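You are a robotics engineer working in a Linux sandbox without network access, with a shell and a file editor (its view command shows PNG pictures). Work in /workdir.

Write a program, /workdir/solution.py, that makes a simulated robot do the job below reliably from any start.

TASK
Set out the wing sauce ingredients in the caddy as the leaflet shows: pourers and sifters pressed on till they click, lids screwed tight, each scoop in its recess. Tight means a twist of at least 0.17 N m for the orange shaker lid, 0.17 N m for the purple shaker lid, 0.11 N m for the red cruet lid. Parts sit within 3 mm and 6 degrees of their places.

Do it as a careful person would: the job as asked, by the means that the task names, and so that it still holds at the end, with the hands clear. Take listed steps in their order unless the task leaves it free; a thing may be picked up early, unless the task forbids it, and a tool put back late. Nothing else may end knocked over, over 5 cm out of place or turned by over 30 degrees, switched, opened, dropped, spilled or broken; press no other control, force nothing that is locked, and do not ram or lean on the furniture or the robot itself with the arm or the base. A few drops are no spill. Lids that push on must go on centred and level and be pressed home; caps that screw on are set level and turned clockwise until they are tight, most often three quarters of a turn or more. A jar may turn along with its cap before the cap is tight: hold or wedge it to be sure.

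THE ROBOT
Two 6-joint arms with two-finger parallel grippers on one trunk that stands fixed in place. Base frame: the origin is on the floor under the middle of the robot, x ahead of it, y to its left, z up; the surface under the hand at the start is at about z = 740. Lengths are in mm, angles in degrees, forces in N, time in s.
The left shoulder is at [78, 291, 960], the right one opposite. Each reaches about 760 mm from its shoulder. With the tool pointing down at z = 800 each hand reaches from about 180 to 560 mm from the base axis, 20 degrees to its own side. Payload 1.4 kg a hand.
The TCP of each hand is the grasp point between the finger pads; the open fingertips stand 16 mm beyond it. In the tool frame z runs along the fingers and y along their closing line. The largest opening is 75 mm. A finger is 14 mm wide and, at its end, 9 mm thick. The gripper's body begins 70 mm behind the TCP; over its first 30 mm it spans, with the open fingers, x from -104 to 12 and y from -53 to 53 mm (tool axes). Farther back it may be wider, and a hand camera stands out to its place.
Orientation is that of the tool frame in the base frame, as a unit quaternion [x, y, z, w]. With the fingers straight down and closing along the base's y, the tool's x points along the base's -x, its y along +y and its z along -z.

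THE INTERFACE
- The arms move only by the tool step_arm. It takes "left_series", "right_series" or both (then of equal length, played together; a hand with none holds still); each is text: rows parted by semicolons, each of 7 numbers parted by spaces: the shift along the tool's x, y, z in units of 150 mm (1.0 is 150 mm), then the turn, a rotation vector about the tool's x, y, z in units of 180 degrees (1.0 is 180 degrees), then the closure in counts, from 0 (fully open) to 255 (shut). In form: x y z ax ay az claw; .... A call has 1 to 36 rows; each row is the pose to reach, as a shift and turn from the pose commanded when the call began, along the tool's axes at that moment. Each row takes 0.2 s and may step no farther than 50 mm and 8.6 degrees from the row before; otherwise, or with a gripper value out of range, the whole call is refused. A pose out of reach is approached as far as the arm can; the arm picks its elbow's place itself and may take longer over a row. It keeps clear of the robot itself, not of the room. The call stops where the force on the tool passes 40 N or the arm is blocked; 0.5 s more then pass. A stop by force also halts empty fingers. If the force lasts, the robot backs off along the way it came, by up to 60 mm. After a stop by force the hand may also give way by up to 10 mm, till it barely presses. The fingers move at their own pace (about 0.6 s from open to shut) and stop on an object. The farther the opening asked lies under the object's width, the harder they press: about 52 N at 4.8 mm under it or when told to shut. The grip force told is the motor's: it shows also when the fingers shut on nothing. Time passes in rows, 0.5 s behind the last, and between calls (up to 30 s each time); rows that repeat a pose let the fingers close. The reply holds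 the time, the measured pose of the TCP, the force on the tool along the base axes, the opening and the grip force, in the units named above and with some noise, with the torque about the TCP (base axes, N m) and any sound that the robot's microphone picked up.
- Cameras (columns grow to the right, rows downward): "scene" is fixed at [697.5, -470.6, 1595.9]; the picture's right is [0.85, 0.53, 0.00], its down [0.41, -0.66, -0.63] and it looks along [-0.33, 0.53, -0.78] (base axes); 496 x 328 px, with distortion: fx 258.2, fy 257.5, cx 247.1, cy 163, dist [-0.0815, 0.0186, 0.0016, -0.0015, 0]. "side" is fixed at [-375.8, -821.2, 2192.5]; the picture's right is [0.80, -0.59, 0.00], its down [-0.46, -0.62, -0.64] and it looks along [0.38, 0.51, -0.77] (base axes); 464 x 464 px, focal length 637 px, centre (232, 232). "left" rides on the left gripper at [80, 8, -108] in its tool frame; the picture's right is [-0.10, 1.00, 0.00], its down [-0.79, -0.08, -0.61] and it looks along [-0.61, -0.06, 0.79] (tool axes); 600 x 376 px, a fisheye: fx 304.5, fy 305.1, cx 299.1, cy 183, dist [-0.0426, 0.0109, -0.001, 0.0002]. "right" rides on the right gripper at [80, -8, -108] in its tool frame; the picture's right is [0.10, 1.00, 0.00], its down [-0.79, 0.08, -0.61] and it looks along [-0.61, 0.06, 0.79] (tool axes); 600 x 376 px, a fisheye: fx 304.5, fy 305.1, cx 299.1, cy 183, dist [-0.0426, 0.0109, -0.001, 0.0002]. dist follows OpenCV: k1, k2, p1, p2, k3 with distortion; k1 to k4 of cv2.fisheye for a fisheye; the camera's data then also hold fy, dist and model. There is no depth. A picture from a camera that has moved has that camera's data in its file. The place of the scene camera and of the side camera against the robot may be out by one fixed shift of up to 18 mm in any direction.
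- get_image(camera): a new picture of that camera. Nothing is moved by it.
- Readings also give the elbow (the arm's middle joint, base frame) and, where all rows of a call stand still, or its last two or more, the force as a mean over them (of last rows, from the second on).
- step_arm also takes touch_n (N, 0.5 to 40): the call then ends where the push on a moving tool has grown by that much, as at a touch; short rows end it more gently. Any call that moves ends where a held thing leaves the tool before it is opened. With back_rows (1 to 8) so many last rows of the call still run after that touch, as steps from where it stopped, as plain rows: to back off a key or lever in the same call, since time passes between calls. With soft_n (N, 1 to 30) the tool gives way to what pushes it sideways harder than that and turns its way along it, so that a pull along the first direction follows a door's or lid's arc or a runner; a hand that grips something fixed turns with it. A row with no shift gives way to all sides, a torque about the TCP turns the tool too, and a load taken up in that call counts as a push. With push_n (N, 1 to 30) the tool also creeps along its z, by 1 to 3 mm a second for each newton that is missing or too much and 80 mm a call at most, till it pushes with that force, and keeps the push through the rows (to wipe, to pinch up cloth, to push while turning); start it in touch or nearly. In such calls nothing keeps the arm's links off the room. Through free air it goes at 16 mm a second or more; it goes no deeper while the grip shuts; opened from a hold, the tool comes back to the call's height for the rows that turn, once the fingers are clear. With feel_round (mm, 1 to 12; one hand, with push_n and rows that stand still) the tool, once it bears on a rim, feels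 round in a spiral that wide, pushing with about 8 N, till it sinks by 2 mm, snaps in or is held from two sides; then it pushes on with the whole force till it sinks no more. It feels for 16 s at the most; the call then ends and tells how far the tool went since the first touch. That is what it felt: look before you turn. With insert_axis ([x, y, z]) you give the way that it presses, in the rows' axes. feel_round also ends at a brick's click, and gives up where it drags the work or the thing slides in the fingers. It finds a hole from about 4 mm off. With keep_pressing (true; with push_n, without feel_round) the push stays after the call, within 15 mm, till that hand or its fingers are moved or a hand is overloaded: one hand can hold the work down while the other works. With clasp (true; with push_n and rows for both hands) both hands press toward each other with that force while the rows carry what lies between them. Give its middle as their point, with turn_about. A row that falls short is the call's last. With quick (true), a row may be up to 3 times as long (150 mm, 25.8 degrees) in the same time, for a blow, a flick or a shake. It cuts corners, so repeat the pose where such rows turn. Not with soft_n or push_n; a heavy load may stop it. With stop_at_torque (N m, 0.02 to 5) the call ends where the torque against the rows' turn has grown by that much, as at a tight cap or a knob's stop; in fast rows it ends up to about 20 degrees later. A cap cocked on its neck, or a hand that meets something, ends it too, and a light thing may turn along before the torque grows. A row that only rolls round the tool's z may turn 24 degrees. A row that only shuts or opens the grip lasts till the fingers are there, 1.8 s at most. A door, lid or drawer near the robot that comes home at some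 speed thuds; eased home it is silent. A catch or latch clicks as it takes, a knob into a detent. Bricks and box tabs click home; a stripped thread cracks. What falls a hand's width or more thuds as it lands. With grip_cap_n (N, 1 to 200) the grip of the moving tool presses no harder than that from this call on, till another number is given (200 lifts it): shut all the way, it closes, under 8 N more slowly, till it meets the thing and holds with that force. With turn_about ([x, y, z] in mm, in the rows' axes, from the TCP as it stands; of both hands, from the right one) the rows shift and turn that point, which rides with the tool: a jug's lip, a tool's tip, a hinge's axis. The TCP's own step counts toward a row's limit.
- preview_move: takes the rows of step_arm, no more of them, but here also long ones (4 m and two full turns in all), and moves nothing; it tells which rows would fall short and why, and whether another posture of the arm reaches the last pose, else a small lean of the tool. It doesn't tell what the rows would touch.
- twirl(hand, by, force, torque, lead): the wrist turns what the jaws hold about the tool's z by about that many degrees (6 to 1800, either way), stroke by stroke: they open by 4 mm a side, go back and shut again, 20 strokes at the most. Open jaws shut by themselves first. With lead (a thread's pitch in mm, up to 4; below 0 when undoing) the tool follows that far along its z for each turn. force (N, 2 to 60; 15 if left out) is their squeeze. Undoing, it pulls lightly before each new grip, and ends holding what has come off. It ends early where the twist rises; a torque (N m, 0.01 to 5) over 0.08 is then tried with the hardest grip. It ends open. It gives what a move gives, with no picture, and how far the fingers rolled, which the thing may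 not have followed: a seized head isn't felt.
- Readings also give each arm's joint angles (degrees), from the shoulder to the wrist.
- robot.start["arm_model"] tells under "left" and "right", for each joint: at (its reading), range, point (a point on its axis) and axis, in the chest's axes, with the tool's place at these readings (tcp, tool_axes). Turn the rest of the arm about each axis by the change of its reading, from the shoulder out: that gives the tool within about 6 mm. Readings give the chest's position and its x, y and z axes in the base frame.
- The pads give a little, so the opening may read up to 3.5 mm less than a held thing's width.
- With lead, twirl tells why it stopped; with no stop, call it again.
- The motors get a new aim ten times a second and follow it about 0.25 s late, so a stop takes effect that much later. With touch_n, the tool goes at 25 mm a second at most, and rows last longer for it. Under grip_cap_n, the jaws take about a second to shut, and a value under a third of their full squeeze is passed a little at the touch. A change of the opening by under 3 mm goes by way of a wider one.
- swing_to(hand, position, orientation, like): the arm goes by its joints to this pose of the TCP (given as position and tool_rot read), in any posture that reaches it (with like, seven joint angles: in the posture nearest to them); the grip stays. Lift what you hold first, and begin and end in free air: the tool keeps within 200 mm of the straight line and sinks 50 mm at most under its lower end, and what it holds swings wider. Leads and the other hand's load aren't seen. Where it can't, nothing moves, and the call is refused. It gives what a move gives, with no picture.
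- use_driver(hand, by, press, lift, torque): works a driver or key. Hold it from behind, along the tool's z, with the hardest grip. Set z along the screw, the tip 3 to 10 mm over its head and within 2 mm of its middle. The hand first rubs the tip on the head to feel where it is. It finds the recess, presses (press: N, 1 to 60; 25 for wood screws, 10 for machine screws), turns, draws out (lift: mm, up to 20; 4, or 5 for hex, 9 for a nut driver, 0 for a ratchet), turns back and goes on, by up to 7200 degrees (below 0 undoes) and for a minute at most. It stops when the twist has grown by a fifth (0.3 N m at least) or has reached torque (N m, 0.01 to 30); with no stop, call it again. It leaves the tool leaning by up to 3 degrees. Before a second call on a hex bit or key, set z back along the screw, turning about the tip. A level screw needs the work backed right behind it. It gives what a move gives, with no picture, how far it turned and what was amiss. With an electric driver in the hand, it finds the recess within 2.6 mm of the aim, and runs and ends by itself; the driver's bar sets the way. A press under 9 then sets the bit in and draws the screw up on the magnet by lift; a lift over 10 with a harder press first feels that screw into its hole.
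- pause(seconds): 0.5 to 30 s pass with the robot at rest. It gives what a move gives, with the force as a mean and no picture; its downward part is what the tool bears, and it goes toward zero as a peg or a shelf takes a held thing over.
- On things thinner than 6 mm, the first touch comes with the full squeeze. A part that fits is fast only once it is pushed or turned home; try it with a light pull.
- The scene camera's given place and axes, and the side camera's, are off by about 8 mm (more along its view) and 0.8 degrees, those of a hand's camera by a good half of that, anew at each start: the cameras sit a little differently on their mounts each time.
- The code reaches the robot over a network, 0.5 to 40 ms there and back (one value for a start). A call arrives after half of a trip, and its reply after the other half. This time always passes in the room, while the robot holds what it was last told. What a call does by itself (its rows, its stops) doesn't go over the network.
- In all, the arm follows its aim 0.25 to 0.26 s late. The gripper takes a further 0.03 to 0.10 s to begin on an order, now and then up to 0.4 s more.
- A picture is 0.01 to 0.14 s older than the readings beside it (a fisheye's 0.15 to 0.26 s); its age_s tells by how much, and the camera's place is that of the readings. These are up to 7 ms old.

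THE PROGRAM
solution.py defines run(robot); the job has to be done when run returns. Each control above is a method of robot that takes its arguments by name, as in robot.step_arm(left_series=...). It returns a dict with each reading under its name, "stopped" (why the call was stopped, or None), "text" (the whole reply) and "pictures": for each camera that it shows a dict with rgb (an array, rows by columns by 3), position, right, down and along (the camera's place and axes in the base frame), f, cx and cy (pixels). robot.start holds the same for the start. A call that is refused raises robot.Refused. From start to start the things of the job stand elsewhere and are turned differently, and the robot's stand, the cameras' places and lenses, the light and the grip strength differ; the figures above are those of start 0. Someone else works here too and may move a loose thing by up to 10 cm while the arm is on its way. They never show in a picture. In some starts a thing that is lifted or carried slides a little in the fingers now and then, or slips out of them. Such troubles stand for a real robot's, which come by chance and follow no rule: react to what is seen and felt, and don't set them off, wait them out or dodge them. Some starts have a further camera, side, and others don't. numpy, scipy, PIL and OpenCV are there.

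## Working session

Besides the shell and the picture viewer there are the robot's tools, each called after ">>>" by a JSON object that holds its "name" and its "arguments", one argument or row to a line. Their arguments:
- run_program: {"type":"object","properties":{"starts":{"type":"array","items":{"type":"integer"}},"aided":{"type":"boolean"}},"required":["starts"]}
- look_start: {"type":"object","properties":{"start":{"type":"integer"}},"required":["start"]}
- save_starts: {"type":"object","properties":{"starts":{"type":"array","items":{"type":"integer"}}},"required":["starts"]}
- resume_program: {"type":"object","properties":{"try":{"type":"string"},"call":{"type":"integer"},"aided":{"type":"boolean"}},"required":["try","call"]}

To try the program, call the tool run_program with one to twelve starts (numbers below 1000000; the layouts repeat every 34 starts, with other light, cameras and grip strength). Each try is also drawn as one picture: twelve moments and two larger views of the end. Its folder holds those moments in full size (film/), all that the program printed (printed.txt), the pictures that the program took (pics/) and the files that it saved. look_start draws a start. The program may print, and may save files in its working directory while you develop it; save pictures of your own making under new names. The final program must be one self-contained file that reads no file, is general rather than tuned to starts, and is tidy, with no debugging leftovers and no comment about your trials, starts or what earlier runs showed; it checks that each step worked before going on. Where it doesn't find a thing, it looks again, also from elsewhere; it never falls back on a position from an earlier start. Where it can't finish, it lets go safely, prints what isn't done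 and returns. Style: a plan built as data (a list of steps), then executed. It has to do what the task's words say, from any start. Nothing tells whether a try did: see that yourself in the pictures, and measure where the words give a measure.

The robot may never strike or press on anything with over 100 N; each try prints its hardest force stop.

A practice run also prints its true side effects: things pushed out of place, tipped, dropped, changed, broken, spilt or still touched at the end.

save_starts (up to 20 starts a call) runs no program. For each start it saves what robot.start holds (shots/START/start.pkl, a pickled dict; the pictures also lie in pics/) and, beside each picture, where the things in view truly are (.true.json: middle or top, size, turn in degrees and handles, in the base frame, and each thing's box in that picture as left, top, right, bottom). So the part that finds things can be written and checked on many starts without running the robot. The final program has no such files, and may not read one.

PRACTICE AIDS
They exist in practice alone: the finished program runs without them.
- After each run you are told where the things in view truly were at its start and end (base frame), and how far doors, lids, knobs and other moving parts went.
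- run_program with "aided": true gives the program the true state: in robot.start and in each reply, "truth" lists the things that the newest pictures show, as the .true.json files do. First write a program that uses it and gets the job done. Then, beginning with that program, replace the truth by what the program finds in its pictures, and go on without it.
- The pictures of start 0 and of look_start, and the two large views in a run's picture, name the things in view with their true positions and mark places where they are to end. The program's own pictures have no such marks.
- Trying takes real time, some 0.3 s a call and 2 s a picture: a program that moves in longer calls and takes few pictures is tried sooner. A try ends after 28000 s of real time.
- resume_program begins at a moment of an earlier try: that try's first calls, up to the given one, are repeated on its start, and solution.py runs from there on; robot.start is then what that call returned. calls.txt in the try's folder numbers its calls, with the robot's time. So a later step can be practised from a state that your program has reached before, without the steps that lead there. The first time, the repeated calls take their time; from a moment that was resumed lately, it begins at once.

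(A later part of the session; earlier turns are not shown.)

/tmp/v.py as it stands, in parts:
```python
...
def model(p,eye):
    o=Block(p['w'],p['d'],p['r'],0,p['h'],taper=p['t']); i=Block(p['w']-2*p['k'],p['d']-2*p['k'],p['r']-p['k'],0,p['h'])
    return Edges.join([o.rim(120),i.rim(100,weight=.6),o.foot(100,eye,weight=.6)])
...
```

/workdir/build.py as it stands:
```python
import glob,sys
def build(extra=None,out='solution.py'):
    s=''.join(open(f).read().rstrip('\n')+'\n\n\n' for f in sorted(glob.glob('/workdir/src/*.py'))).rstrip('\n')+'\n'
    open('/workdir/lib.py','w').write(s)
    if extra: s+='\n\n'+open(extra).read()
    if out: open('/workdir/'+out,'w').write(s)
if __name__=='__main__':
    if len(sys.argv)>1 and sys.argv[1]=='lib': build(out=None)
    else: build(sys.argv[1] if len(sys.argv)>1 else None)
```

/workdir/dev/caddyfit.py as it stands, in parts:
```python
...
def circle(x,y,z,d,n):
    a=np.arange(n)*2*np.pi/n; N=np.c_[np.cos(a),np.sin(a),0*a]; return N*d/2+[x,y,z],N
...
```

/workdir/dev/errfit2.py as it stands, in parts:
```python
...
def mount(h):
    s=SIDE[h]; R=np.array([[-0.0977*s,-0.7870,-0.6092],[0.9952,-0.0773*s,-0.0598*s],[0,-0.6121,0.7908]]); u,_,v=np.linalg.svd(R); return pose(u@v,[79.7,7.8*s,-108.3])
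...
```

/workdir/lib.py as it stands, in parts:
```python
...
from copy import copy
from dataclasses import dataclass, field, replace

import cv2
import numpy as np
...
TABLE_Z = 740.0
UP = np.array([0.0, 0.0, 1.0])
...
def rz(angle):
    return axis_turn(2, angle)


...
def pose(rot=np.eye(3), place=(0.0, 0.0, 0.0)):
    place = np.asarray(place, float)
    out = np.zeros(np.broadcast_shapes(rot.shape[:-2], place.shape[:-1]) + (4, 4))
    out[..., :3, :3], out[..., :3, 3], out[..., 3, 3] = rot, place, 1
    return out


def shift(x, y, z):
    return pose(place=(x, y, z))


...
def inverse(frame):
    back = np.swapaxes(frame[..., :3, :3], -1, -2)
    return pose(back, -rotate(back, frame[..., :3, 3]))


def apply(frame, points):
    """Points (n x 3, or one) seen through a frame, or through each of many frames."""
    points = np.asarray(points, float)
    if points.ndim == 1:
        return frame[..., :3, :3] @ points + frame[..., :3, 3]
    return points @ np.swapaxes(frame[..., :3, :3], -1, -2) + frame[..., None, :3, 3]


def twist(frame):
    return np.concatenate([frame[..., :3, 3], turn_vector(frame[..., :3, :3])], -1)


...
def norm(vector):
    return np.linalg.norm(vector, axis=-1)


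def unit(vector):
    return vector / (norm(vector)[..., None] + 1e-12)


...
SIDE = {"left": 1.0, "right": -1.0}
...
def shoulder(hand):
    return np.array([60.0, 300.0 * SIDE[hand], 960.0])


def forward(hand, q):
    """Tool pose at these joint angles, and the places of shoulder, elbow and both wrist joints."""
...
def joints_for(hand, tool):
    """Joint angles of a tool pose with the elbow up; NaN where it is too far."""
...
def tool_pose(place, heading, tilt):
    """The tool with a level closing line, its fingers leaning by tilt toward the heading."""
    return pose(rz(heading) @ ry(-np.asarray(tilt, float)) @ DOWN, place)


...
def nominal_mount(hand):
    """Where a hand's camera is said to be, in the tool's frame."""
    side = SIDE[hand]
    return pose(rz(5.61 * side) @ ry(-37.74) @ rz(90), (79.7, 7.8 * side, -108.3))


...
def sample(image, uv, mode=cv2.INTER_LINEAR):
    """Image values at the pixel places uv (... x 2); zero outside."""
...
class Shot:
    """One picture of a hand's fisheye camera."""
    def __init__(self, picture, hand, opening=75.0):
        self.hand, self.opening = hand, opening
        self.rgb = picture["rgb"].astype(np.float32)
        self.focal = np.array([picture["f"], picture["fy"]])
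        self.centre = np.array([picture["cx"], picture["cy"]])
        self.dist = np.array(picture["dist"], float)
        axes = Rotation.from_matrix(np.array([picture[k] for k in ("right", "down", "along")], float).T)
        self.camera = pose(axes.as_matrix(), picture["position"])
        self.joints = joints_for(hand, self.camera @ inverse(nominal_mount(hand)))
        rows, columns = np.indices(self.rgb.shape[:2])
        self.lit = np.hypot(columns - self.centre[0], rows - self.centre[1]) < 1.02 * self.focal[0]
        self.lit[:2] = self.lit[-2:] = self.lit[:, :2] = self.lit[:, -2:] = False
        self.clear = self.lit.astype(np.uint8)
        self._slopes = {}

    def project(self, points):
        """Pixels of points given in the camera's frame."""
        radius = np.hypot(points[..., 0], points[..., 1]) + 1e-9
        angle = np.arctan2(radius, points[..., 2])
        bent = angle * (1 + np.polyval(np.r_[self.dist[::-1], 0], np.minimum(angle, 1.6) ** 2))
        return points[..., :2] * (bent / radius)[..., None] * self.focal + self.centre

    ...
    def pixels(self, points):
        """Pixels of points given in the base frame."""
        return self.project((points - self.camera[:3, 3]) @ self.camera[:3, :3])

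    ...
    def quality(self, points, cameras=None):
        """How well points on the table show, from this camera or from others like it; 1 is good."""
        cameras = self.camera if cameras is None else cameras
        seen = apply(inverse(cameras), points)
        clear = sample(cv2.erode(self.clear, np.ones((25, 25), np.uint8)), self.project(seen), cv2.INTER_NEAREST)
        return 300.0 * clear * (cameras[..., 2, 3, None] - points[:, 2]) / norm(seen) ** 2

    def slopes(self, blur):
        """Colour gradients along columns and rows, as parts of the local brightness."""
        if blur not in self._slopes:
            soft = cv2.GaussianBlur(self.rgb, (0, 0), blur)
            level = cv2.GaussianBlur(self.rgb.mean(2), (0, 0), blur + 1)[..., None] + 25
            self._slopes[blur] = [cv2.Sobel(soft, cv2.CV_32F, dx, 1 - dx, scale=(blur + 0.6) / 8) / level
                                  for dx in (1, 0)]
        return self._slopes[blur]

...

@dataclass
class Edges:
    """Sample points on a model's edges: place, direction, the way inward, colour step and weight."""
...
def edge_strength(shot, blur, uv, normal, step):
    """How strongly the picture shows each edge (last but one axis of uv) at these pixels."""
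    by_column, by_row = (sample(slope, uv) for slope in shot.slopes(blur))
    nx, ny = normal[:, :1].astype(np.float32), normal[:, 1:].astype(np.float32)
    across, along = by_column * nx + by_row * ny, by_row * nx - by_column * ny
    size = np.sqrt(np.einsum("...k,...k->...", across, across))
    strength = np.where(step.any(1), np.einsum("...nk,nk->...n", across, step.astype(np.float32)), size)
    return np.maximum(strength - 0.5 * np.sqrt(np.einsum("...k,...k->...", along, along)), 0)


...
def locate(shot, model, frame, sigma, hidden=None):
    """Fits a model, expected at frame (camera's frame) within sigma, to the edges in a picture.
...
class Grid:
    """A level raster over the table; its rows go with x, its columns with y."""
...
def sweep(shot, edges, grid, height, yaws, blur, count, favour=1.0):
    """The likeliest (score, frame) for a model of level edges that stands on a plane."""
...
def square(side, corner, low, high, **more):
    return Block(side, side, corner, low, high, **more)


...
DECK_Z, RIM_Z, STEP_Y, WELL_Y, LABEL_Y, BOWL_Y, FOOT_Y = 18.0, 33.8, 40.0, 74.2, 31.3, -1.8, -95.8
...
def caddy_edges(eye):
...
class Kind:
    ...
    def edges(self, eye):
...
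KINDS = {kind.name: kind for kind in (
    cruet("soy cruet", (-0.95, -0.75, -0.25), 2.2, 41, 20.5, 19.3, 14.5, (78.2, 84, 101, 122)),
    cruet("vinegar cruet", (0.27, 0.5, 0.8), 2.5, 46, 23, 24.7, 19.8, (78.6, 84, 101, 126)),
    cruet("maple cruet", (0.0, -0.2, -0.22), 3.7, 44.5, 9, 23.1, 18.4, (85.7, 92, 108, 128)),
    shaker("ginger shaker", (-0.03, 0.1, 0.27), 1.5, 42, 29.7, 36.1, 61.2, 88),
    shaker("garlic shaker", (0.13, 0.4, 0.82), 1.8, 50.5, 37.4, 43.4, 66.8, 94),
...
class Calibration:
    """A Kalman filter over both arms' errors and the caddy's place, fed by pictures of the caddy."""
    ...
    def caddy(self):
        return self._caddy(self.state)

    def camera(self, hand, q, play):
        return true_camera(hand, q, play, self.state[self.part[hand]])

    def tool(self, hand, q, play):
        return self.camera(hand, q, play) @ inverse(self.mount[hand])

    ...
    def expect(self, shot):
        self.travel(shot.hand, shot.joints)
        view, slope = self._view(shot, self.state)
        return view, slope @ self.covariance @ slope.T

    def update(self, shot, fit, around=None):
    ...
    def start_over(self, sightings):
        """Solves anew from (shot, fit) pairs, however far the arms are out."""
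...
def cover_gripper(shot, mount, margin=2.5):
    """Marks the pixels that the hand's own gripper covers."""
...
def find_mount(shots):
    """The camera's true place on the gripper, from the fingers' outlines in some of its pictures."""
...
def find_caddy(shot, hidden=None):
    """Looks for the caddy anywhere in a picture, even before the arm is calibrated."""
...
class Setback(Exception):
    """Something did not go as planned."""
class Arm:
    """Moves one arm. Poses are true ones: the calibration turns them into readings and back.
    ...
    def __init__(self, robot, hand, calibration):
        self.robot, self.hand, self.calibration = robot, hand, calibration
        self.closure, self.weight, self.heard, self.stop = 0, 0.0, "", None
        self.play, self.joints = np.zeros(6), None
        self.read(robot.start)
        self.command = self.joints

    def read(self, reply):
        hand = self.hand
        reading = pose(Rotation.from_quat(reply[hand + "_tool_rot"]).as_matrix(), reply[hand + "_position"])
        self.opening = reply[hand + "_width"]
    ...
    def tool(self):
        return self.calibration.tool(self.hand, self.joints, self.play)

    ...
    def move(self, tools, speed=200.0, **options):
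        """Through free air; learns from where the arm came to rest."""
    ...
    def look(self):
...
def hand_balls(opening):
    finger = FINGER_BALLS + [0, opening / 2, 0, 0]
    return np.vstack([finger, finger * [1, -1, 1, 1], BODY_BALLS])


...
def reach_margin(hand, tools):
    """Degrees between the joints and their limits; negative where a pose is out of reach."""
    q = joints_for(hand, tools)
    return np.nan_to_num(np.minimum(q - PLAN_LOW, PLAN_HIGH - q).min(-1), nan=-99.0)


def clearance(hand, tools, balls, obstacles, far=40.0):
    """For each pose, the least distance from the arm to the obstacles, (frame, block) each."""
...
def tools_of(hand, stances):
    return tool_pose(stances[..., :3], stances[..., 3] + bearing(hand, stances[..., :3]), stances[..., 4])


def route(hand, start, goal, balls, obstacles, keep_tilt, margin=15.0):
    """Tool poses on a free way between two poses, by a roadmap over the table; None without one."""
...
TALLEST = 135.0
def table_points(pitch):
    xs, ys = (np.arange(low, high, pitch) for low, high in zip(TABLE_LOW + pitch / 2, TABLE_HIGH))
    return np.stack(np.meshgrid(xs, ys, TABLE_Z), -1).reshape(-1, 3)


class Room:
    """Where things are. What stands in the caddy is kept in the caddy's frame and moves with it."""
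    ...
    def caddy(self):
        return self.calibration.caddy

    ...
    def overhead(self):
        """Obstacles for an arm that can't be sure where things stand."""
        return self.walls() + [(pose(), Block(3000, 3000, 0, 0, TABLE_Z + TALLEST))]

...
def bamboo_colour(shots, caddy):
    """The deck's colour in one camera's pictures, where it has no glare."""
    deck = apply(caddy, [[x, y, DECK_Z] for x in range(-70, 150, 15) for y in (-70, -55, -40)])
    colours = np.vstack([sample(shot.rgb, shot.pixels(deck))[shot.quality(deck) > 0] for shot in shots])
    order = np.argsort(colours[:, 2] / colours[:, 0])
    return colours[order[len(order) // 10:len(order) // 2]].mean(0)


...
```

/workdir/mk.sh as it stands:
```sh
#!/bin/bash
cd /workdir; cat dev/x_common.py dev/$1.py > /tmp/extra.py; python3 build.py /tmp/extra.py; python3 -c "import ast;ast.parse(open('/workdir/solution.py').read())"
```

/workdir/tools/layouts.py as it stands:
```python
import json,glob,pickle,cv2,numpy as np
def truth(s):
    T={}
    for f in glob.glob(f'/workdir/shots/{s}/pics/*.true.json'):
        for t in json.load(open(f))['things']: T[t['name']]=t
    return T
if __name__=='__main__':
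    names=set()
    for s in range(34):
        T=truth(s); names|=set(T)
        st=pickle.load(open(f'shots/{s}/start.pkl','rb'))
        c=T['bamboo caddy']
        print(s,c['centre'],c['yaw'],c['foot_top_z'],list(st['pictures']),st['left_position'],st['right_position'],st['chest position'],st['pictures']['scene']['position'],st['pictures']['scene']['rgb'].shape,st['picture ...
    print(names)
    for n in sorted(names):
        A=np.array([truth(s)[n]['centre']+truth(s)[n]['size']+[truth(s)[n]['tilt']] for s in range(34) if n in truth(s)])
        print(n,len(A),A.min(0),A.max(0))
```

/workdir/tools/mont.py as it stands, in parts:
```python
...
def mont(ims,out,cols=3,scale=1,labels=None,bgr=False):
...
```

```bash
cd /workdir; python3 - <<'E'
import re
p='src/00_geometry.py'; s=open(p).read()
s=s.replace("from dataclasses import dataclass, field, replace\n","from dataclasses import dataclass, field, replace\nfrom functools import lru_cache\n")
open(p,'w').write(s)
p='src/01_vision.py'; s=open(p).read()
a=s.index("    def slopes(self, blur):"); b=s.index("@dataclass\nclass Edges")
s=s[:a].rstrip()+'''


@lru_cache(maxsize=6)
def slopes(shot, blur):
    """Colour gradients along columns and rows, as parts of the local brightness."""
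    soft = cv2.GaussianBlur(shot.rgb, (0, 0), blur)
    level = cv2.GaussianBlur(cv2.transform(shot.rgb, np.full((3, 3), 1 / 3)), (0, 0), blur + 1) + 25
    return [cv2.Sobel(soft, cv2.CV_32F, dx, 1 - dx, scale=(blur + 0.6) / 8) / level for dx in (1, 0)]


'''+s[b:]
s=s.replace("        self._slopes = {}\n","").replace("shot.slopes(blur)","slopes(shot, blur)")
open(p,'w').write(s)
p='src/04_arm.py'; s=open(p).read()
s=s.replace('''        self.command = self.joints

    def read''','''        self.command = self.joints
        self.lens = Shot(robot.start["pictures"][hand], hand)
        cover_gripper(self.lens, nominal_mount(hand))

    def read''')
open(p,'w').write(s)
E
cat > src/07_crew.py <<'E'
# ---------------------------------------------------------------------------- moving and looking

CADDY_CORNERS = np.array([[x, y, DECK_Z] for x in (-150, 0, 150) for y in (-100, 100)], float)
VIEW_NOISE = np.diag(np.square([0.5, 0.5, 0.5, 0.1, 0.1, 0.1]))


class Crew:
    """The two arms, of which one works while the other waits aside, and what they know of the room."""

    def __init__(self, robot):
        self.calibration = Calibration()
        self.room = Room(self.calibration)
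        self.arms = {hand: Arm(robot, hand, self.calibration) for hand in SIDE}
        self.rng = np.random.default_rng(0)
        self.parked, self.surveyed, self.bamboo = set(), False, {}

    def go(self, arm, tool, obstacles=None, load=None):
        """Takes a hand to a pose by a free way; load holds the balls of what it carries."""
        obstacles = obstacles or (self.room.obstacles() if self.surveyed else self.room.overhead())
        balls = hand_balls(max(arm.opening, 75 * (1 - arm.closure / 255)))
        way = route(arm.hand, arm.tool, tool, balls if load is None else np.vstack([balls, load]), obstacles,
                    load is not None)
        if way is None:
            raise Setback("there is no free way")
        self.parked.discard(arm.hand)
        arm.move(way)

    def park(self, hand):
        if hand not in self.parked:
            heading = 63 * SIDE[hand]
            self.go(self.arms[hand], tool_pose(shoulder(hand) + rz(heading) @ [250, 0, 40], heading, 0))
            self.parked.add(hand)

    def use(self, hand):
        for other in SIDE:
            if other != hand:
                self.park(other)
        return self.arms[hand]

    def viewpoints(self, arm):
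        """Poses high over the table, drawn by chance, and where each puts the camera."""
        stances = self.rng.uniform([170, -130, 890, -85, -25], [620, 680, 1120, 85, 45], (2500, 5))
        tools = tools_of(arm.hand, stances * [1, SIDE[arm.hand], 1, 1, 1])
        tools = tools[reach_margin(arm.hand, tools) > 0]
        tools = tools[clearance(arm.hand, tools, hand_balls(75), self.room.overhead()) > 30]
        return tools, tools @ self.calibration.mount[arm.hand]

    def look_from(self, arm, tool):
        arm.closure = 0
        self.go(arm, tool, self.room.overhead() if arm.tool[2, 3] > TABLE_Z + TALLEST + 30 else None)
        return arm.look()

    def see_caddy(self, shot, hidden=None):
        """Corrects the calibration by the caddy in a picture; gives the fit if it shows."""
        view, covariance = self.calibration.expect(shot)
        fit = locate(shot, caddy_edges, view, covariance + VIEW_NOISE, hidden)
        if fit.support < 0.58 or fit.seen < 0.08:
            return None
        self.calibration.update(shot, fit)
        shot.camera = self.calibration.camera(shot.hand, shot.joints, shot.play)
        return fit

    def calibrate(self, arm, sightings):
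        """Looks at the caddy from postures that differ widely, and adds what it sees to the sightings."""
        tools, cameras = self.viewpoints(arm)
        joints, shots, count = joints_for(arm.hand, tools), [], 0
        middle = table_points(60)[norm(table_points(60)[:, :2] - [420, 110]) < 260]
        while count < 6:
            if len(shots) == 14:
                raise Setback("the caddy is not in sight")
            shown = arm.lens.quality(apply(self.room.caddy, CADDY_CORNERS) if sightings else middle, cameras)
            shown = np.minimum(shown, 0.7).mean(1)
            novelty = np.min([norm((joints - shot.joints) * [2, 1, 1, 1, 1, 0.7]) for shot in shots] or [shown], 0)
            shot = self.look_from(arm, tools[np.argmax(novelty * (shown > 0.85 * shown.max()))])
            shots.append(shot)
            fit = self.see_caddy(shot) if count >= 3 else find_caddy(shot)
            if fit is not None:
                count += 1
                sightings.append((shot, fit))
                self.calibration.start_over(sightings)
        self.calibration.mount[arm.hand] = find_mount(shots)
        cover_gripper(arm.lens, self.calibration.mount[arm.hand])
        for shot in shots:
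            shot.camera = self.calibration.camera(shot.hand, shot.joints, shot.play)
            cover_gripper(shot, self.calibration.mount[arm.hand])
        self.bamboo[arm.hand] = bamboo_colour(shots, self.room.caddy)
        return shots

    def scan(self, arm, points, shots, most):
        """Takes more pictures, till each of the points shows well in two."""
        tools, cameras = self.viewpoints(arm)
        shown, chosen = np.minimum(arm.lens.quality(points, cameras), 0.8), []
        best = np.sort([np.zeros(len(points))] * 2 + [np.minimum(shot.quality(points), 0.8) for shot in shots], 0)[-2:]
        for _ in range(most):
            gains = (np.maximum(np.sqrt(shown) - np.sqrt(best[1]), 0) + 0.4 * np.maximum(shown - best[0], 0)).mean(1)
            if chosen and gains.max() < 0.015:
                break
            chosen.append(gains.argmax())
            best = np.sort(np.vstack([best, shown[chosen[-1]]]), 0)[-2:]
        return [self.look_from(arm, tools[k]) for k in sorted(chosen, key=lambda k: SIDE[arm.hand] * tools[k, 1, 3])]

    def open_table(self, hand):
        """Points on a hand's half of the table where a thing could stand."""
        points = table_points(30)
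        return points[(SIDE[hand] * (points[:, 1] - self.room.caddy[1, 3]) > -30) & (points[:, 0] < 790)]

    def survey(self):
        """Calibrates both arms and finds all that stands on the table."""
        sightings, shots = [], []
        for hand in ("right", "left"):
            arm = self.use(hand)
            shots += self.calibrate(arm, sightings)
            shots += self.scan(arm, self.open_table(hand), shots, 6)
        for shot in shots:
            shot.bamboo = self.bamboo[shot.hand]
        return shots
E
cat > dev/rec.py <<'E'
import pickle,time,numpy as np
np.set_printoptions(precision=2,suppress=True,linewidth=190)
class Recorder:
    def __init__(s,robot): s._r=robot; s.start=robot.start; s.Refused=robot.Refused; s.log=[]; s.tag=''; s.truth={}; s._truth(robot.start); s.extra=[]; s.base=0; s.first={}
    def _truth(s,r):
        for t in r.get('truth') or []: s.truth[t['name']]=t
    def __getattr__(s,n):
        f=getattr(s._r,n)
        def g(**k):
            r=f(**k); s._truth(r); s.log.append((n,{a:b for a,b in k.items() if not a.endswith('series')},{a:b for a,b in r.items() if a not in('left','right','scene','side','pictures','truth','text')},s.tag)); return r
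        return g
    def save(s): pickle.dump(dict(log=s.log,extra=s.extra,truth=s.truth),open('log.pkl','wb'))
E
cp dev/x_common.py dev/x_common_old.py
cat > dev/x_common.py <<'E'
import sys,pickle,types,os,time; sys.path.insert(0,'/workdir/dev')
from rec import Recorder
cv2.setNumThreads(1)
_m=types.ModuleType('solmod'); sys.modules['solmod']=_m
_own=Shot.__module__
def _register():
    for k,v in list(globals().items()):
        if isinstance(v,type) and v.__module__ in(_own,'solmod'): v.__module__='solmod'; setattr(_m,k,v)
class _P(pickle.Pickler):
    def persistent_id(s,o): return 'robot' if isinstance(o,Recorder) else ('kind',o.name) if isinstance(o,Kind) else ('lens',o.hand) if isinstance(o,Shot) else None
def checkpoint(robot,name,state):
    _register(); os.makedirs('ck',exist_ok=True); n=robot.base+len(robot.log)
    with open(f'ck/{n}.pkl','wb') as f: _P(f).dump((state,robot.truth))
    print('CK',n,name)
def restore(robot,path):
    _register(); first=pickle.load(open(os.path.dirname(path)+'/lens.pkl','rb'))
    class U(pickle.Unpickler):
        def persistent_load(s,p):
            if p=='robot': return robot
            if p[0]=='kind': return KINDS[p[1]]
            S=Shot(first[p[1]],p[1]); cover_gripper(S,nominal_mount(p[1])); return S
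    state,truth=U(open(path,'rb')).load(); robot.truth={**truth,**robot.truth}; robot.base=int(os.path.basename(path)[:-4]); robot.first=first; keep_lens(robot); return state
def keep_lens(robot):
    os.makedirs('ck',exist_ok=True); pickle.dump(robot.first or {h:robot.start['pictures'][h] for h in SIDE},open('ck/lens.pkl','wb'))
_look=Arm.look
def _dev_look(a):
    S=_look(a); r=a.robot; S.call=r.base+len(r.log); os.makedirs('sh',exist_ok=True)
    cv2.imwrite(f'sh/{S.call}.png',S.rgb[...,::-1].astype(np.uint8),[cv2.IMWRITE_PNG_COMPRESSION,1])
    S.rec=dict(call=S.call,tag=r.tag,hand=S.hand,focal=S.focal,centre=S.centre,dist=S.dist,joints=S.joints,play=S.play,opening=S.opening,camera=S.camera,mount=a.calibration.mount[S.hand],fits=[]); r.extra.append(S.rec); return S
Arm.look=_dev_look
E
cat > dev/x10.py <<'E'
def run(robot):
    robot=Recorder(robot); keep_lens(robot); crew=Crew(robot); t=time.process_time()
    try:
        shots=crew.survey()
        for S in shots: S.rec.update(camera=S.camera,mount=crew.calibration.mount[S.hand],bamboo=S.bamboo)
        robot.extra.append(('state',crew.calibration.state,crew.calibration.mount)); checkpoint(robot,'survey',crew); print(len(shots),crew.calibration.state[-3:],'cpu %.0f'%(time.process_time()-t))
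    finally: robot.save()
E
cat > dev/d.py <<'E'
import sys,pickle,time,glob; sys.path[:0]=['/workdir','/workdir/tools','/workdir/dev']
from lib import *; from mont import mont
np.set_printoptions(precision=2,suppress=True,linewidth=170)
def folder(run,start='*'): return sorted(glob.glob(f'/workdir/runs/{run:03d}_start{start}'))[0]
def records(run,start='*'):
    f=folder(run,start); L=pickle.load(open(f+'/log.pkl','rb'))
    for e in L['extra']:
        if isinstance(e,dict): e['folder']=f
    return L
def mkshot(e):
    C=e['camera']; rgb=cv2.imread(f"{e['folder']}/sh/{e['call']}.png")[...,::-1]
    S=Shot(dict(rgb=rgb,f=e['focal'][0],fy=e['focal'][1],cx=e['centre'][0],cy=e['centre'][1],dist=e['dist'],right=C[:3,0],down=C[:3,1],along=C[:3,2],position=C[:3,3]),e['hand'],e['opening'])
    S.joints,S.play,S.tag,S.rec,S.bamboo=e['joints'],e['play'],e['tag'],e,e.get('bamboo')
    cover_gripper(S,e['mount']); return S
def load(run,start='*',tag=None):
    L=records(run,start); cal=Calibration()
    for e in L['extra']:
        if isinstance(e,tuple) and e[0]=='state': cal.state,cal.mount=e[1],e[2]
    return [mkshot(e) for e in L['extra'] if isinstance(e,dict) and (tag is None or e['tag']==tag)],cal,L
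def gam(rgb,g=0.75): return (255*(np.clip(rgb,0,255)/255)**g).astype(np.uint8)
def crop(S,at,half=45,k=4,edges=None,frame=None,g=0.75):
    """pinhole view toward `at`, upright, +-half mm, k px/mm"""
    eye=S.camera[:3,3]; z=unit(at-eye); x=unit(np.cross(z,UP)+1e-6); y=np.cross(z,x); t=(np.arange(int(2*half*k))+.5)/k-half
    im=gam(sample(S.rgb,S.pixels(at+t[None,:,None]*x+t[:,None,None]*y),cv2.INTER_CUBIC),g)
    if edges is not None:
        P=apply(frame,edges.places)-eye; P=P/(P@z)[:,None]*norm(at-eye)
        for u,v in zip(P@x,P@y): cv2.circle(im,(int((u+half)*k),int((v+half)*k)),1 if k>2.5 else 0,(0,255,0),-1)
    return im
def draw(shot,items,k=1,g=0.8):
    im=cv2.resize(gam(shot.rgb,g),None,fx=k,fy=k,interpolation=cv2.INTER_CUBIC)
    for model,frame,*col in items:
        if frame is None: continue
        for u in shot.project(apply(frame,model(inverse(frame)[:3,3]).places)): cv2.circle(im,(int((u[0]+.5)*k),int((u[1]+.5)*k)),0 if k<2 else 1,col[0] if col else (0,255,0),-1)
    return im
def frames(s,cal):
    from layouts import truth
    T=truth(s%34); c=T['bamboo caddy']; G=cal.caddy@inverse(pose(rz(c['yaw']),[*c['centre'][:2],740])); F={}
    for n,t in T.items():
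        if n not in KINDS: continue
        F[n]=G@pose(rz(t['yaw']),[*t['centre'][:2],t['centre'][2]-t['size'][2]/2])
        if 'scoop' in n: F[n]=F[n]@shift(0,t['size'][1]/2-t['size'][0]/2,0)
    return F
E
./mk.sh x10
```

```text
(no output)
```

>>> {"name": "run_program", "arguments": {
  "starts": [0,4,32],
  "aided": true
}}

```text
start 0: the program ran to its end; ended at 129 s after 74 calls; force stops 0; side effects: none; picture: runs/028_start0/film.png
truly, at the start (base frame, mm): bamboo caddy middle [380.0, 159.0, 757.0], turned -91.0 degrees; soy cruet middle [434.0, 489.0, 805.0], turned -63.0 degrees; vinegar cruet middle [303.0, 439.0, 807.0], turned 92.0 degrees; ginger shaker middle [295.0, 616.0, 784.0], turned 0.0 degrees; garlic shaker middle [614.0, 501.0, 787.0], turned -62.0 degrees; maple cruet middle [528.0, 499.0, 808.0], turned 59.0 degrees; half tablespoon scoop middle [345.0, -57.0, 752.0], turned -99.0 degrees; half teaspoon scoop middle [402.0, -312.0, 748.0], turned -61.0 degrees; teaspoon scoop middle [264.0, -183.0, 752.0], turned -73.0 degrees; tablespoon scoop middle [220.0, -35.0, 750.0], turned -180.0 degrees; blue pourer middle [277.0, -313.0, 754.0], turned 118.0 degrees; beige pourer middle [528.0, -92.0, 758.0], turned 131.0 degrees; yellow sifter middle [528.0, -316.0, 745.0], turned -118.0 degrees; orange shaker lid middle [540.0, 106.0, 750.0], turned 82.0 degrees; white sifter middle [455.0, -72.0, 749.0], turned -90.0 degrees; purple shaker lid middle [620.0, -169.0, 750.0], turned -39.0 degrees
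truly, at the end (base frame, mm): bamboo caddy middle [380.0, 159.0, 757.0], turned -91.0 degrees; soy cruet middle [434.0, 489.0, 805.0], turned -63.0 degrees; vinegar cruet middle [303.0, 439.0, 807.0], turned 92.0 degrees; ginger shaker middle [295.0, 616.0, 784.0], turned 0.0 degrees; garlic shaker middle [614.0, 501.0, 787.0], turned -62.0 degrees; maple cruet middle [528.0, 499.0, 808.0], turned 59.0 degrees; half tablespoon scoop middle [345.0, -57.0, 752.0], turned -99.0 degrees; half teaspoon scoop middle [402.0, -312.0, 748.0], turned -61.0 degrees; teaspoon scoop middle [264.0, -183.0, 752.0], turned -73.0 degrees; tablespoon scoop middle [220.0, -35.0, 750.0], turned -180.0 degrees; blue pourer middle [277.0, -313.0, 754.0], turned 118.0 degrees; beige pourer middle [528.0, -92.0, 758.0], turned 131.0 degrees; yellow sifter middle [528.0, -316.0, 745.0], turned -118.0 degrees; orange shaker lid middle [540.0, 106.0, 750.0], turned 82.0 degrees; white sifter middle [455.0, -72.0, 749.0], turned -90.0 degrees; purple shaker lid middle [620.0, -169.0, 750.0], turned -39.0 degrees
CK 74 survey
24 [371.44 162.21 -90.98] cpu 13

start 4: the program ran to its end; ended at 122 s after 74 calls; force stops 0; side effects: none; picture: runs/028_start4/film.png
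truly, at the start (base frame, mm): bamboo caddy middle [450.0, 210.0, 757.0], turned -90.0 degrees; soy cruet middle [319.0, 480.0, 805.0], turned -110.0 degrees; vinegar cruet middle [423.0, 691.0, 803.0], turned 137.0 degrees; ginger shaker middle [278.0, 324.0, 784.0], turned 115.0 degrees; garlic shaker middle [544.0, 540.0, 791.0], turned 93.0 degrees; maple cruet middle [763.0, 495.0, 804.0], turned -131.0 degrees; half tablespoon scoop middle [511.0, -252.0, 748.0], turned 79.0 degrees; half teaspoon scoop middle [385.0, -187.0, 752.0], turned -90.0 degrees; teaspoon scoop middle [386.0, -77.0, 752.0], turned -90.0 degrees; tablespoon scoop middle [389.0, -133.0, 754.0], turned -90.0 degrees; blue pourer middle [367.0, -262.0, 754.0], turned 59.0 degrees; beige pourer middle [617.0, 144.0, 754.0], turned -158.0 degrees; yellow sifter middle [664.0, -44.0, 745.0], turned 144.0 degrees; orange shaker lid middle [582.0, -165.0, 754.0], turned -109.0 degrees; white sifter middle [271.0, -106.0, 745.0], turned 156.0 degrees; purple shaker lid middle [490.0, -21.0, 754.0], turned -10.0 degrees
truly, at the end (base frame, mm): bamboo caddy middle [450.0, 210.0, 757.0], turned -90.0 degrees; soy cruet middle [319.0, 480.0, 805.0], turned -110.0 degrees; vinegar cruet middle [423.0, 691.0, 803.0], turned 137.0 degrees; ginger shaker middle [278.0, 324.0, 784.0], turned 115.0 degrees; garlic shaker middle [544.0, 540.0, 791.0], turned 93.0 degrees; maple cruet middle [763.0, 495.0, 804.0], turned -131.0 degrees; half tablespoon scoop middle [511.0, -252.0, 748.0], turned 79.0 degrees; half teaspoon scoop middle [385.0, -187.0, 752.0], turned -90.0 degrees; teaspoon scoop middle [386.0, -77.0, 752.0], turned -90.0 degrees; tablespoon scoop middle [389.0, -133.0, 754.0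], turned -90.0 degrees; blue pourer middle [367.0, -262.0, 754.0], turned 59.0 degrees; beige pourer middle [617.0, 144.0, 754.0], turned -158.0 degrees; yellow sifter middle [664.0, -44.0, 745.0], turned 144.0 degrees; orange shaker lid middle [582.0, -165.0, 754.0], turned -109.0 degrees; white sifter middle [271.0, -106.0, 745.0], turned 156.0 degrees; purple shaker lid middle [490.0, -21.0, 754.0], turned -10.0 degrees
CK 74 survey
24 [441.08 212.27 -89.46] cpu 12

start 32: the program ran to its end; ended at 170 s after 95 calls; force stops 0; side effects: none; picture: runs/028_start32/film.png
truly, at the start (base frame, mm): bamboo caddy middle [540.0, 157.0, 757.0], turned -82.0 degrees; soy cruet middle [522.0, 568.0, 805.0], turned 36.0 degrees; vinegar cruet middle [491.0, 401.0, 807.0], turned -119.0 degrees; ginger shaker middle [415.0, 410.0, 788.0], turned -90.0 degrees; garlic shaker middle [414.0, 506.0, 791.0], turned 42.0 degrees; maple cruet middle [633.0, 451.0, 808.0], turned 17.0 degrees; half tablespoon scoop middle [317.0, -41.0, 748.0], turned -173.0 degrees; half teaspoon scoop middle [455.0, -280.0, 752.0], turned -149.0 degrees; teaspoon scoop middle [456.0, -94.0, 752.0], turned 27.0 degrees; tablespoon scoop middle [439.0, -183.0, 754.0], turned -90.0 degrees; blue pourer middle [637.0, -203.0, 758.0], turned 60.0 degrees; beige pourer middle [721.0, -262.0, 754.0], turned -1.0 degrees; yellow sifter middle [543.0, -322.0, 745.0], turned -107.0 degrees; orange shaker lid middle [577.0, -117.0, 754.0], turned -60.0 degrees; white sifter middle [322.0, -152.0, 745.0], turned -16.0 degrees; purple shaker lid middle [723.0, -121.0, 750.0], turned 163.0 degrees
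truly, at the end (base frame, mm): bamboo caddy middle [540.0, 157.0, 757.0], turned -82.0 degrees; soy cruet middle [522.0, 568.0, 805.0], turned 36.0 degrees; vinegar cruet middle [491.0, 401.0, 807.0], turned -119.0 degrees; ginger shaker middle [415.0, 410.0, 788.0], turned -90.0 degrees; garlic shaker middle [414.0, 506.0, 791.0], turned 42.0 degrees; maple cruet middle [633.0, 451.0, 808.0], turned 17.0 degrees; half tablespoon scoop middle [317.0, -41.0, 748.0], turned -173.0 degrees; half teaspoon scoop middle [455.0, -280.0, 752.0], turned -149.0 degrees; teaspoon scoop middle [456.0, -94.0, 752.0], turned 27.0 degrees; tablespoon scoop middle [439.0, -183.0, 754.0], turned -90.0 degrees; blue pourer middle [637.0, -203.0, 758.0], turned 60.0 degrees; beige pourer middle [721.0, -262.0, 754.0], turned -1.0 degrees; yellow sifter middle [543.0, -322.0, 745.0], turned -107.0 degrees; orange shaker lid middle [577.0, -117.0, 754.0], turned -60.0 degrees; white sifter middle [322.0, -152.0, 745.0], turned -16.0 degrees; purple shaker lid middle [723.0, -121.0, 750.0], turned 163.0 degrees
CK 95 survey
31 [538.55 141.79 -84.25] cpu 32
```

```bash
cd /workdir/dev; cat > /tmp/a.py <<'E'
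from d import *
shots,cal,L=load(28,32)
mont([draw(S,[(caddy_edges,inverse(S.camera)@cal.caddy)]) for S in shots],'/workdir/view/a.png',5,0.62)
E
PYTHONPATH=. python3 /tmp/a.py
```

```text
Traceback (most recent call last):
  File "/tmp/a.py", line 1, in <module>
    from d import *
  File "/workdir/dev/d.py", line 2, in <module>
    from lib import *; from mont import mont
    ^^^^^^^^^^^^^^^^^
  File "/workdir/lib.py", line 11, in <module>
    import cv2
ModuleNotFoundError: No module named 'cv2'
```

View /workdir/view/a.png

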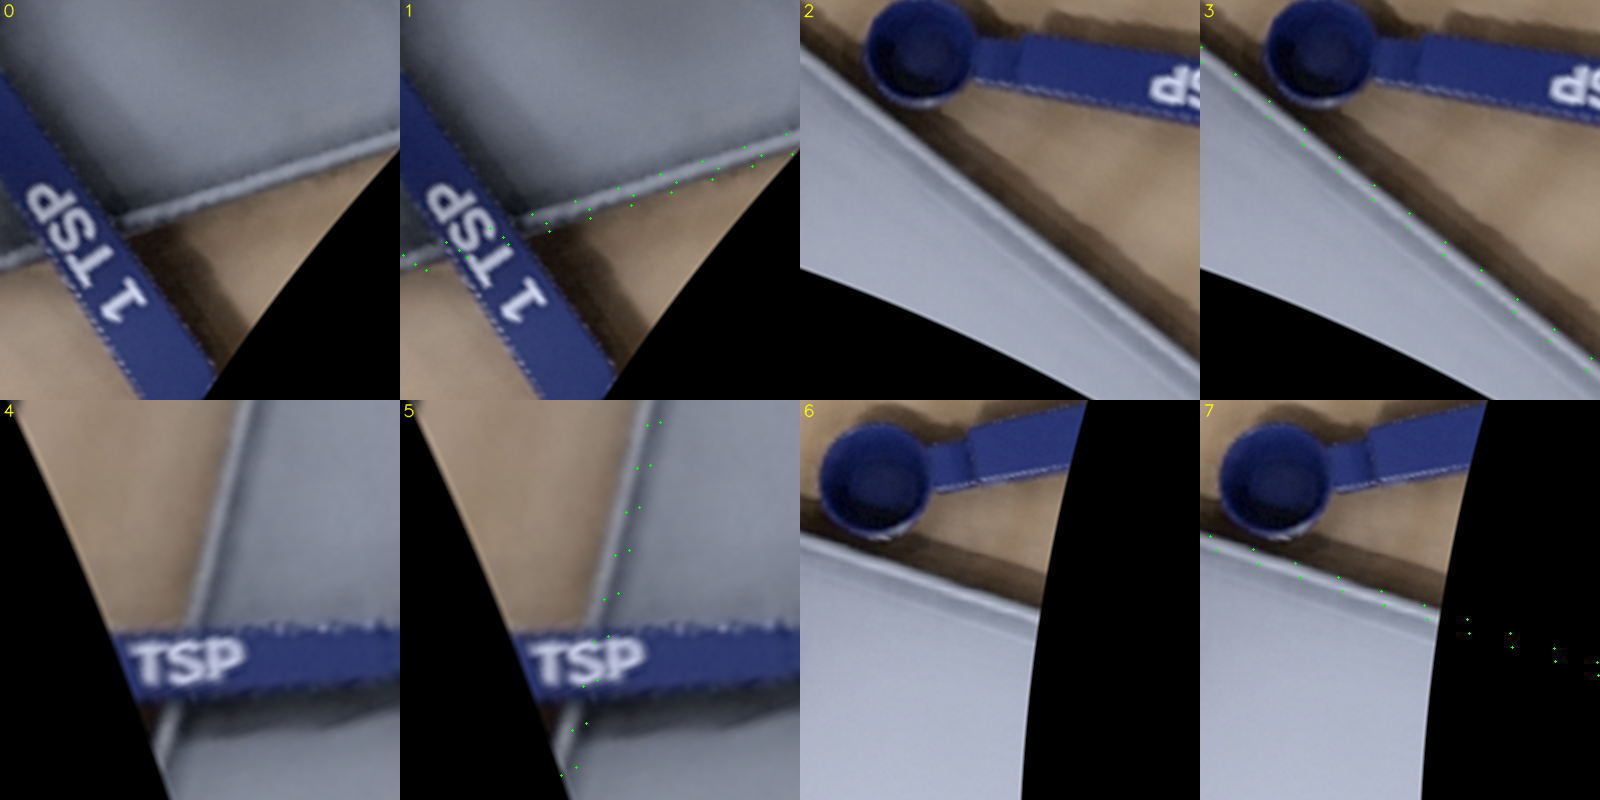

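```bash
cd /workdir/dev; cat > /workdir/py <<'E'
#!/bin/bash
cd /workdir/dev; export OMP_NUM_THREADS=1 OPENBLAS_NUM_THREADS=1; python3 /workdir/build.py lib; exec python3 -c "from d import *
import sys; exec(sys.stdin.read())"
E
chmod +x /workdir/py; /workdir/py < /tmp/a.py
```

```text
(no output)
```

View /workdir/view/a.png

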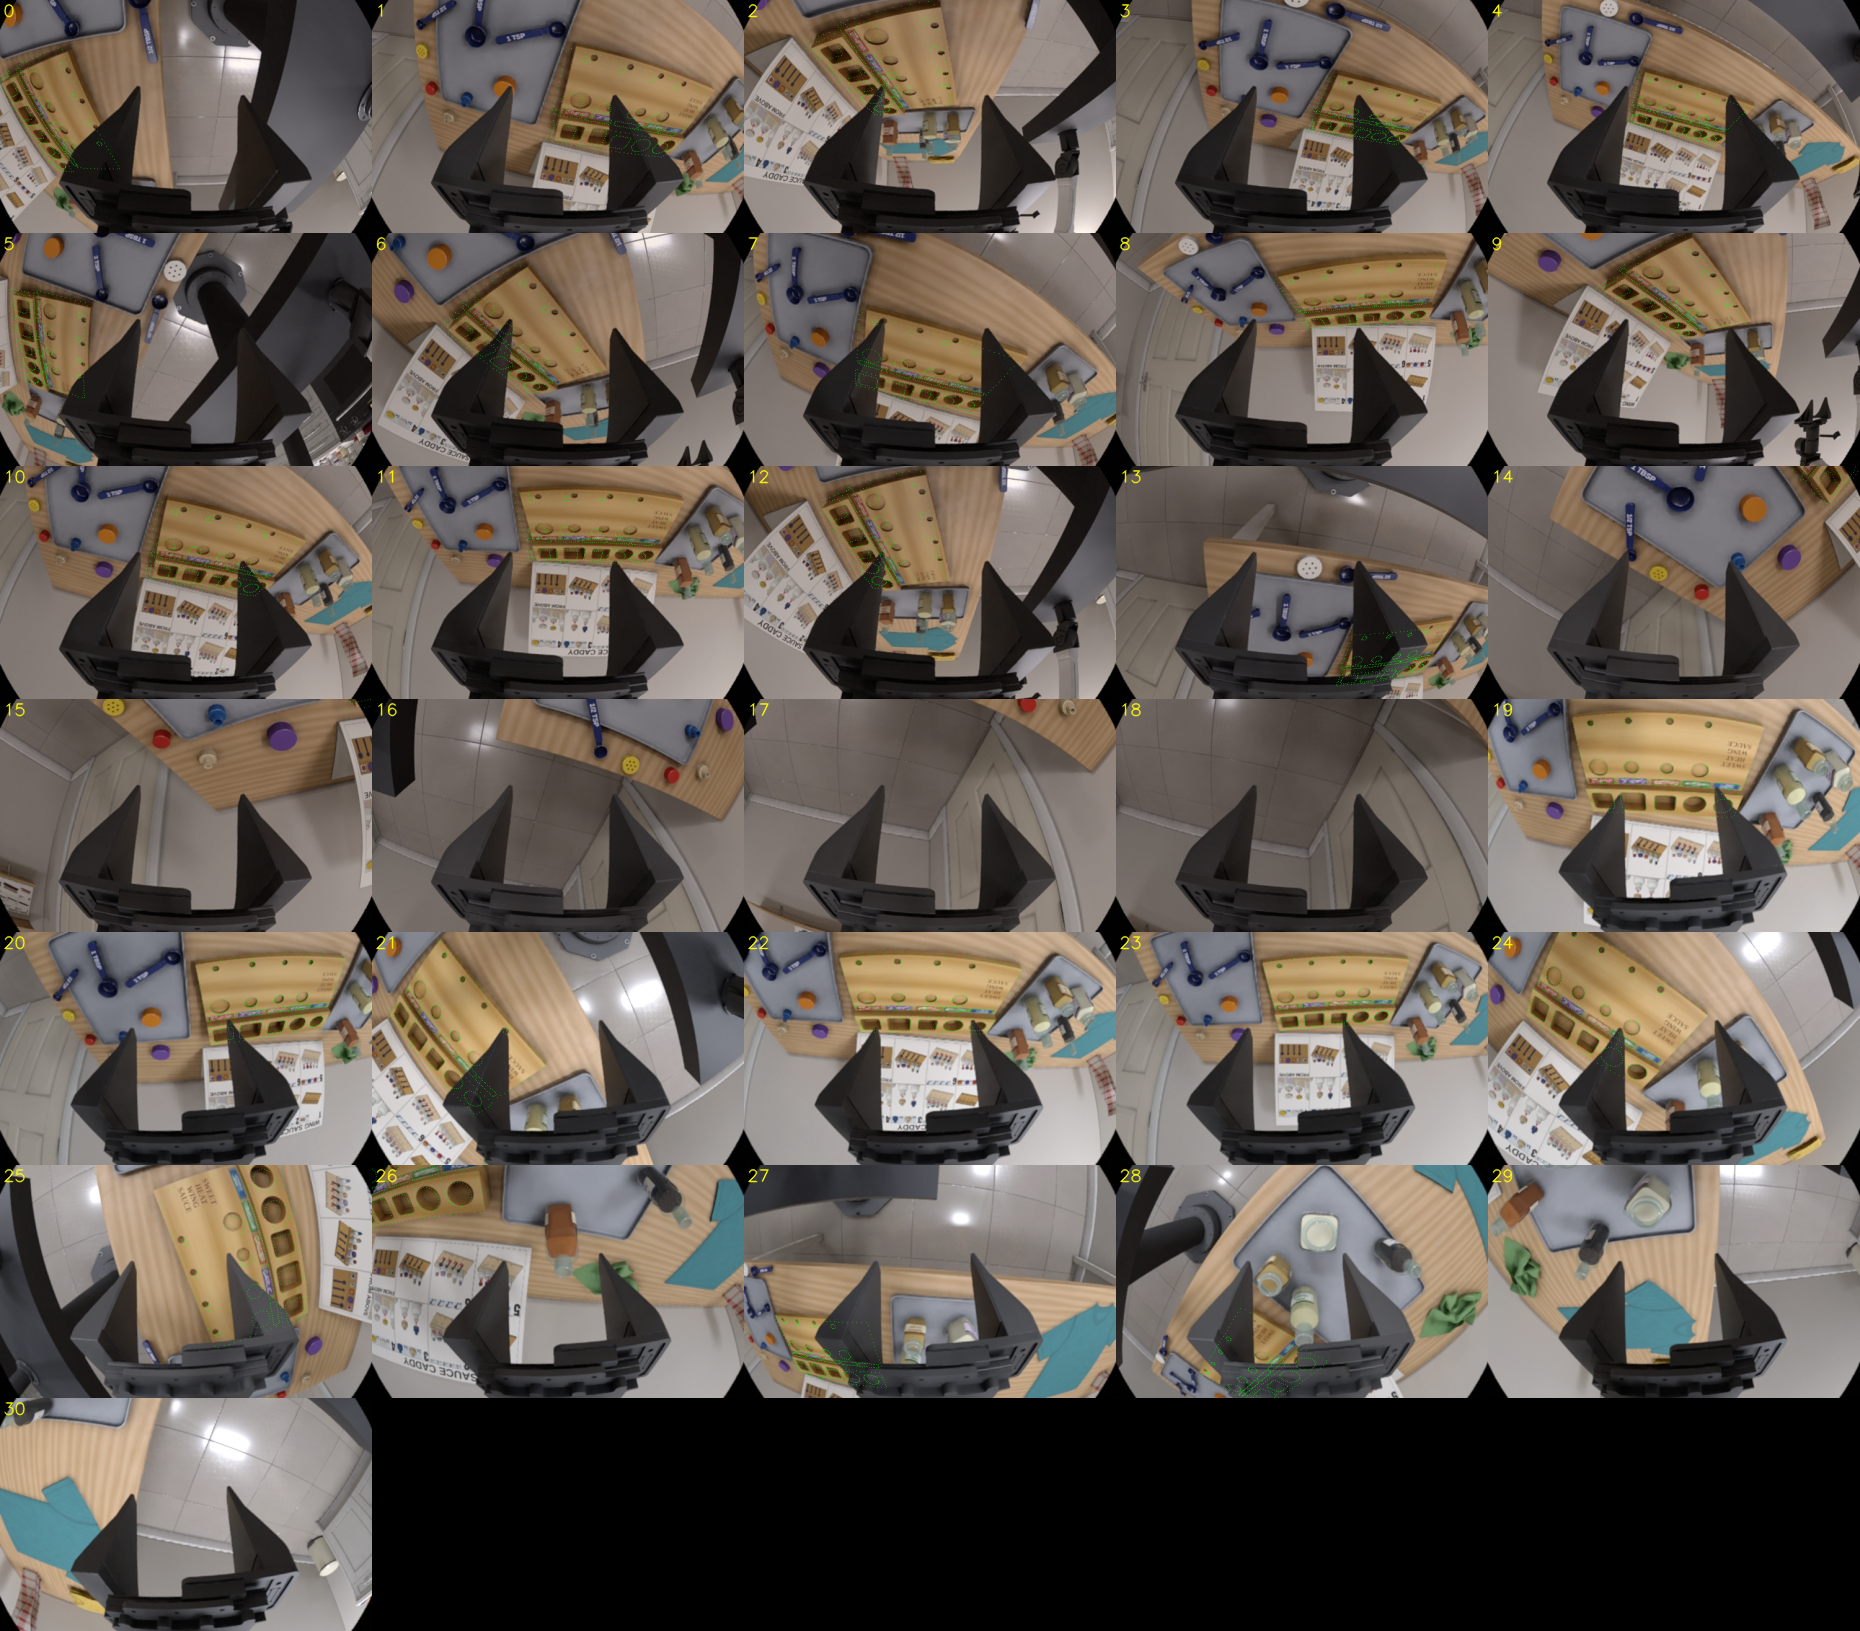

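```bash
cd /workdir; ./py <<'E'
from layouts import truth
R=np.array([np.array(t['centre'][:2])-truth(s)['bamboo caddy']['centre'][:2] for s in range(34) for t in truth(s).values()]); print(R.min(0),R.max(0),np.percentile(R,[1,99],axis=0))
shots,cal,L=load(28,32)
def fc(shot,heights):
    grid, best = Grid((60, -270), (830, 500), 3.0), None
    edges = caddy_edges(np.array([0, 0, 1000.0])); out=[]
    for h in heights:
      for sc, frame in sweep(shot, edges, grid, TABLE_Z+h, np.arange(0, 360, 4), 1.5, 3):
        frame = inverse(shot.camera) @ frame; d0=twist(inverse(true)@frame)
        ray = unit(inverse(frame)[:3, 3])
        covariance = np.diag(np.square([4, 4, 4, 3, 3, 2.0]))
        covariance[:3, :3] += 15 ** 2 * np.outer(ray, ray)
        for part in (1, 0.5, 0.2):
            fit = locate(shot, caddy_edges, frame, part * covariance); frame = fit.frame
        out.append((round(fit.support,2),round(fit.seen,2),h,round(float(sc),2),norm(twist(inverse(true)@frame)[:3]).round()))
    return sorted(out)[::-1][:2]
for S in shots[:13]:
    true=inverse(S.camera)@cal.caddy; f=locate(S,caddy_edges,true,[2,2,2,.3,.3,.3]); S.camera=forward(S.hand,S.joints)[0]@nominal_mount(S.hand); cover_gripper(S,nominal_mount(S.hand))
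    print('%.2f %.2f'%(f.support,f.seen),twist(S.camera@true@inverse(cal.caddy))[3:],(S.camera@true)[2,3].round(),fc(S,[0,-25,25]))
E
```

```text
[-223. -518.] [313. 530.] [[-183.57 -491.14]
 [ 276.26  499.  ]]
0.26 0.83 [ 5.83 -1.17  1.56] 777.0 [(0.76, 0.76, 25, 0.23, np.float64(20.0)), (0.41, 0.59, 25, 0.18, np.float64(97.0))]
0.19 0.66 [ 4.36 -2.91  1.42] 774.0 [(0.74, 0.76, 25, 0.18, np.float64(19.0)), (0.25, 0.99, -25, 0.18, np.float64(92.0))]
0.25 0.88 [ 3.78 -4.19  1.34] 775.0 [(0.77, 0.92, 25, 0.26, np.float64(20.0)), (0.38, 0.91, -25, 0.19, np.float64(96.0))]
0.27 0.57 [ 4.26 -2.6   1.61] 786.0 [(0.32, 0.98, -25, 0.2, np.float64(183.0)), (0.3, 0.98, 0, 0.18, np.float64(181.0))]
0.21 0.97 [ 5.59 -0.66  1.56] 776.0 [(0.67, 0.87, 25, 0.29, np.float64(20.0)), (0.45, 0.89, 0, 0.23, np.float64(22.0))]
0.37 0.96 [ 4.67 -2.63  1.36] 787.0 [(0.75, 0.95, 25, 0.27, np.float64(18.0)), (0.37, 0.98, 0, 0.23, np.float64(106.0))]
0.29 0.78 [ 4.73 -2.83  1.62] 777.0 [(0.77, 0.86, 25, 0.18, np.float64(21.0)), (0.28, 0.88, 25, 0.17, np.float64(112.0))]
0.19 0.75 [ 5.48 -1.52  1.56] 770.0 [(0.75, 0.7, 25, 0.25, np.float64(21.0)), (0.75, 0.7, 0, 0.17, np.float64(21.0))]
0.29 1.00 [ 5.34 -0.29  1.33] 764.0 [(0.75, 1.0, 25, 0.34, np.float64(20.0)), (0.75, 1.0, 0, 0.25, np.float64(20.0))]
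0.29 1.00 [ 3.39 -4.08  1.43] 779.0 [(0.76, 1.0, 25, 0.26, np.float64(20.0)), (0.32, 1.0, -25, 0.18, np.float64(185.0))]
0.17 0.81 [ 4.67 -2.47  1.63] 777.0 [(0.75, 0.86, 25, 0.23, np.float64(20.0)), (0.28, 1.0, -25, 0.19, np.float64(283.0))]
0.19 0.99 [ 5.06 -1.46  1.54] 772.0 [(0.78, 1.0, 25, 0.33, np.float64(20.0)), (0.78, 1.0, 0, 0.23, np.float64(20.0))]
0.27 0.85 [ 4.32 -3.49  1.42] 777.0 [(0.78, 0.9, 25, 0.26, np.float64(20.0)), (0.78, 0.9, 0, 0.22, np.float64(20.0))]
```

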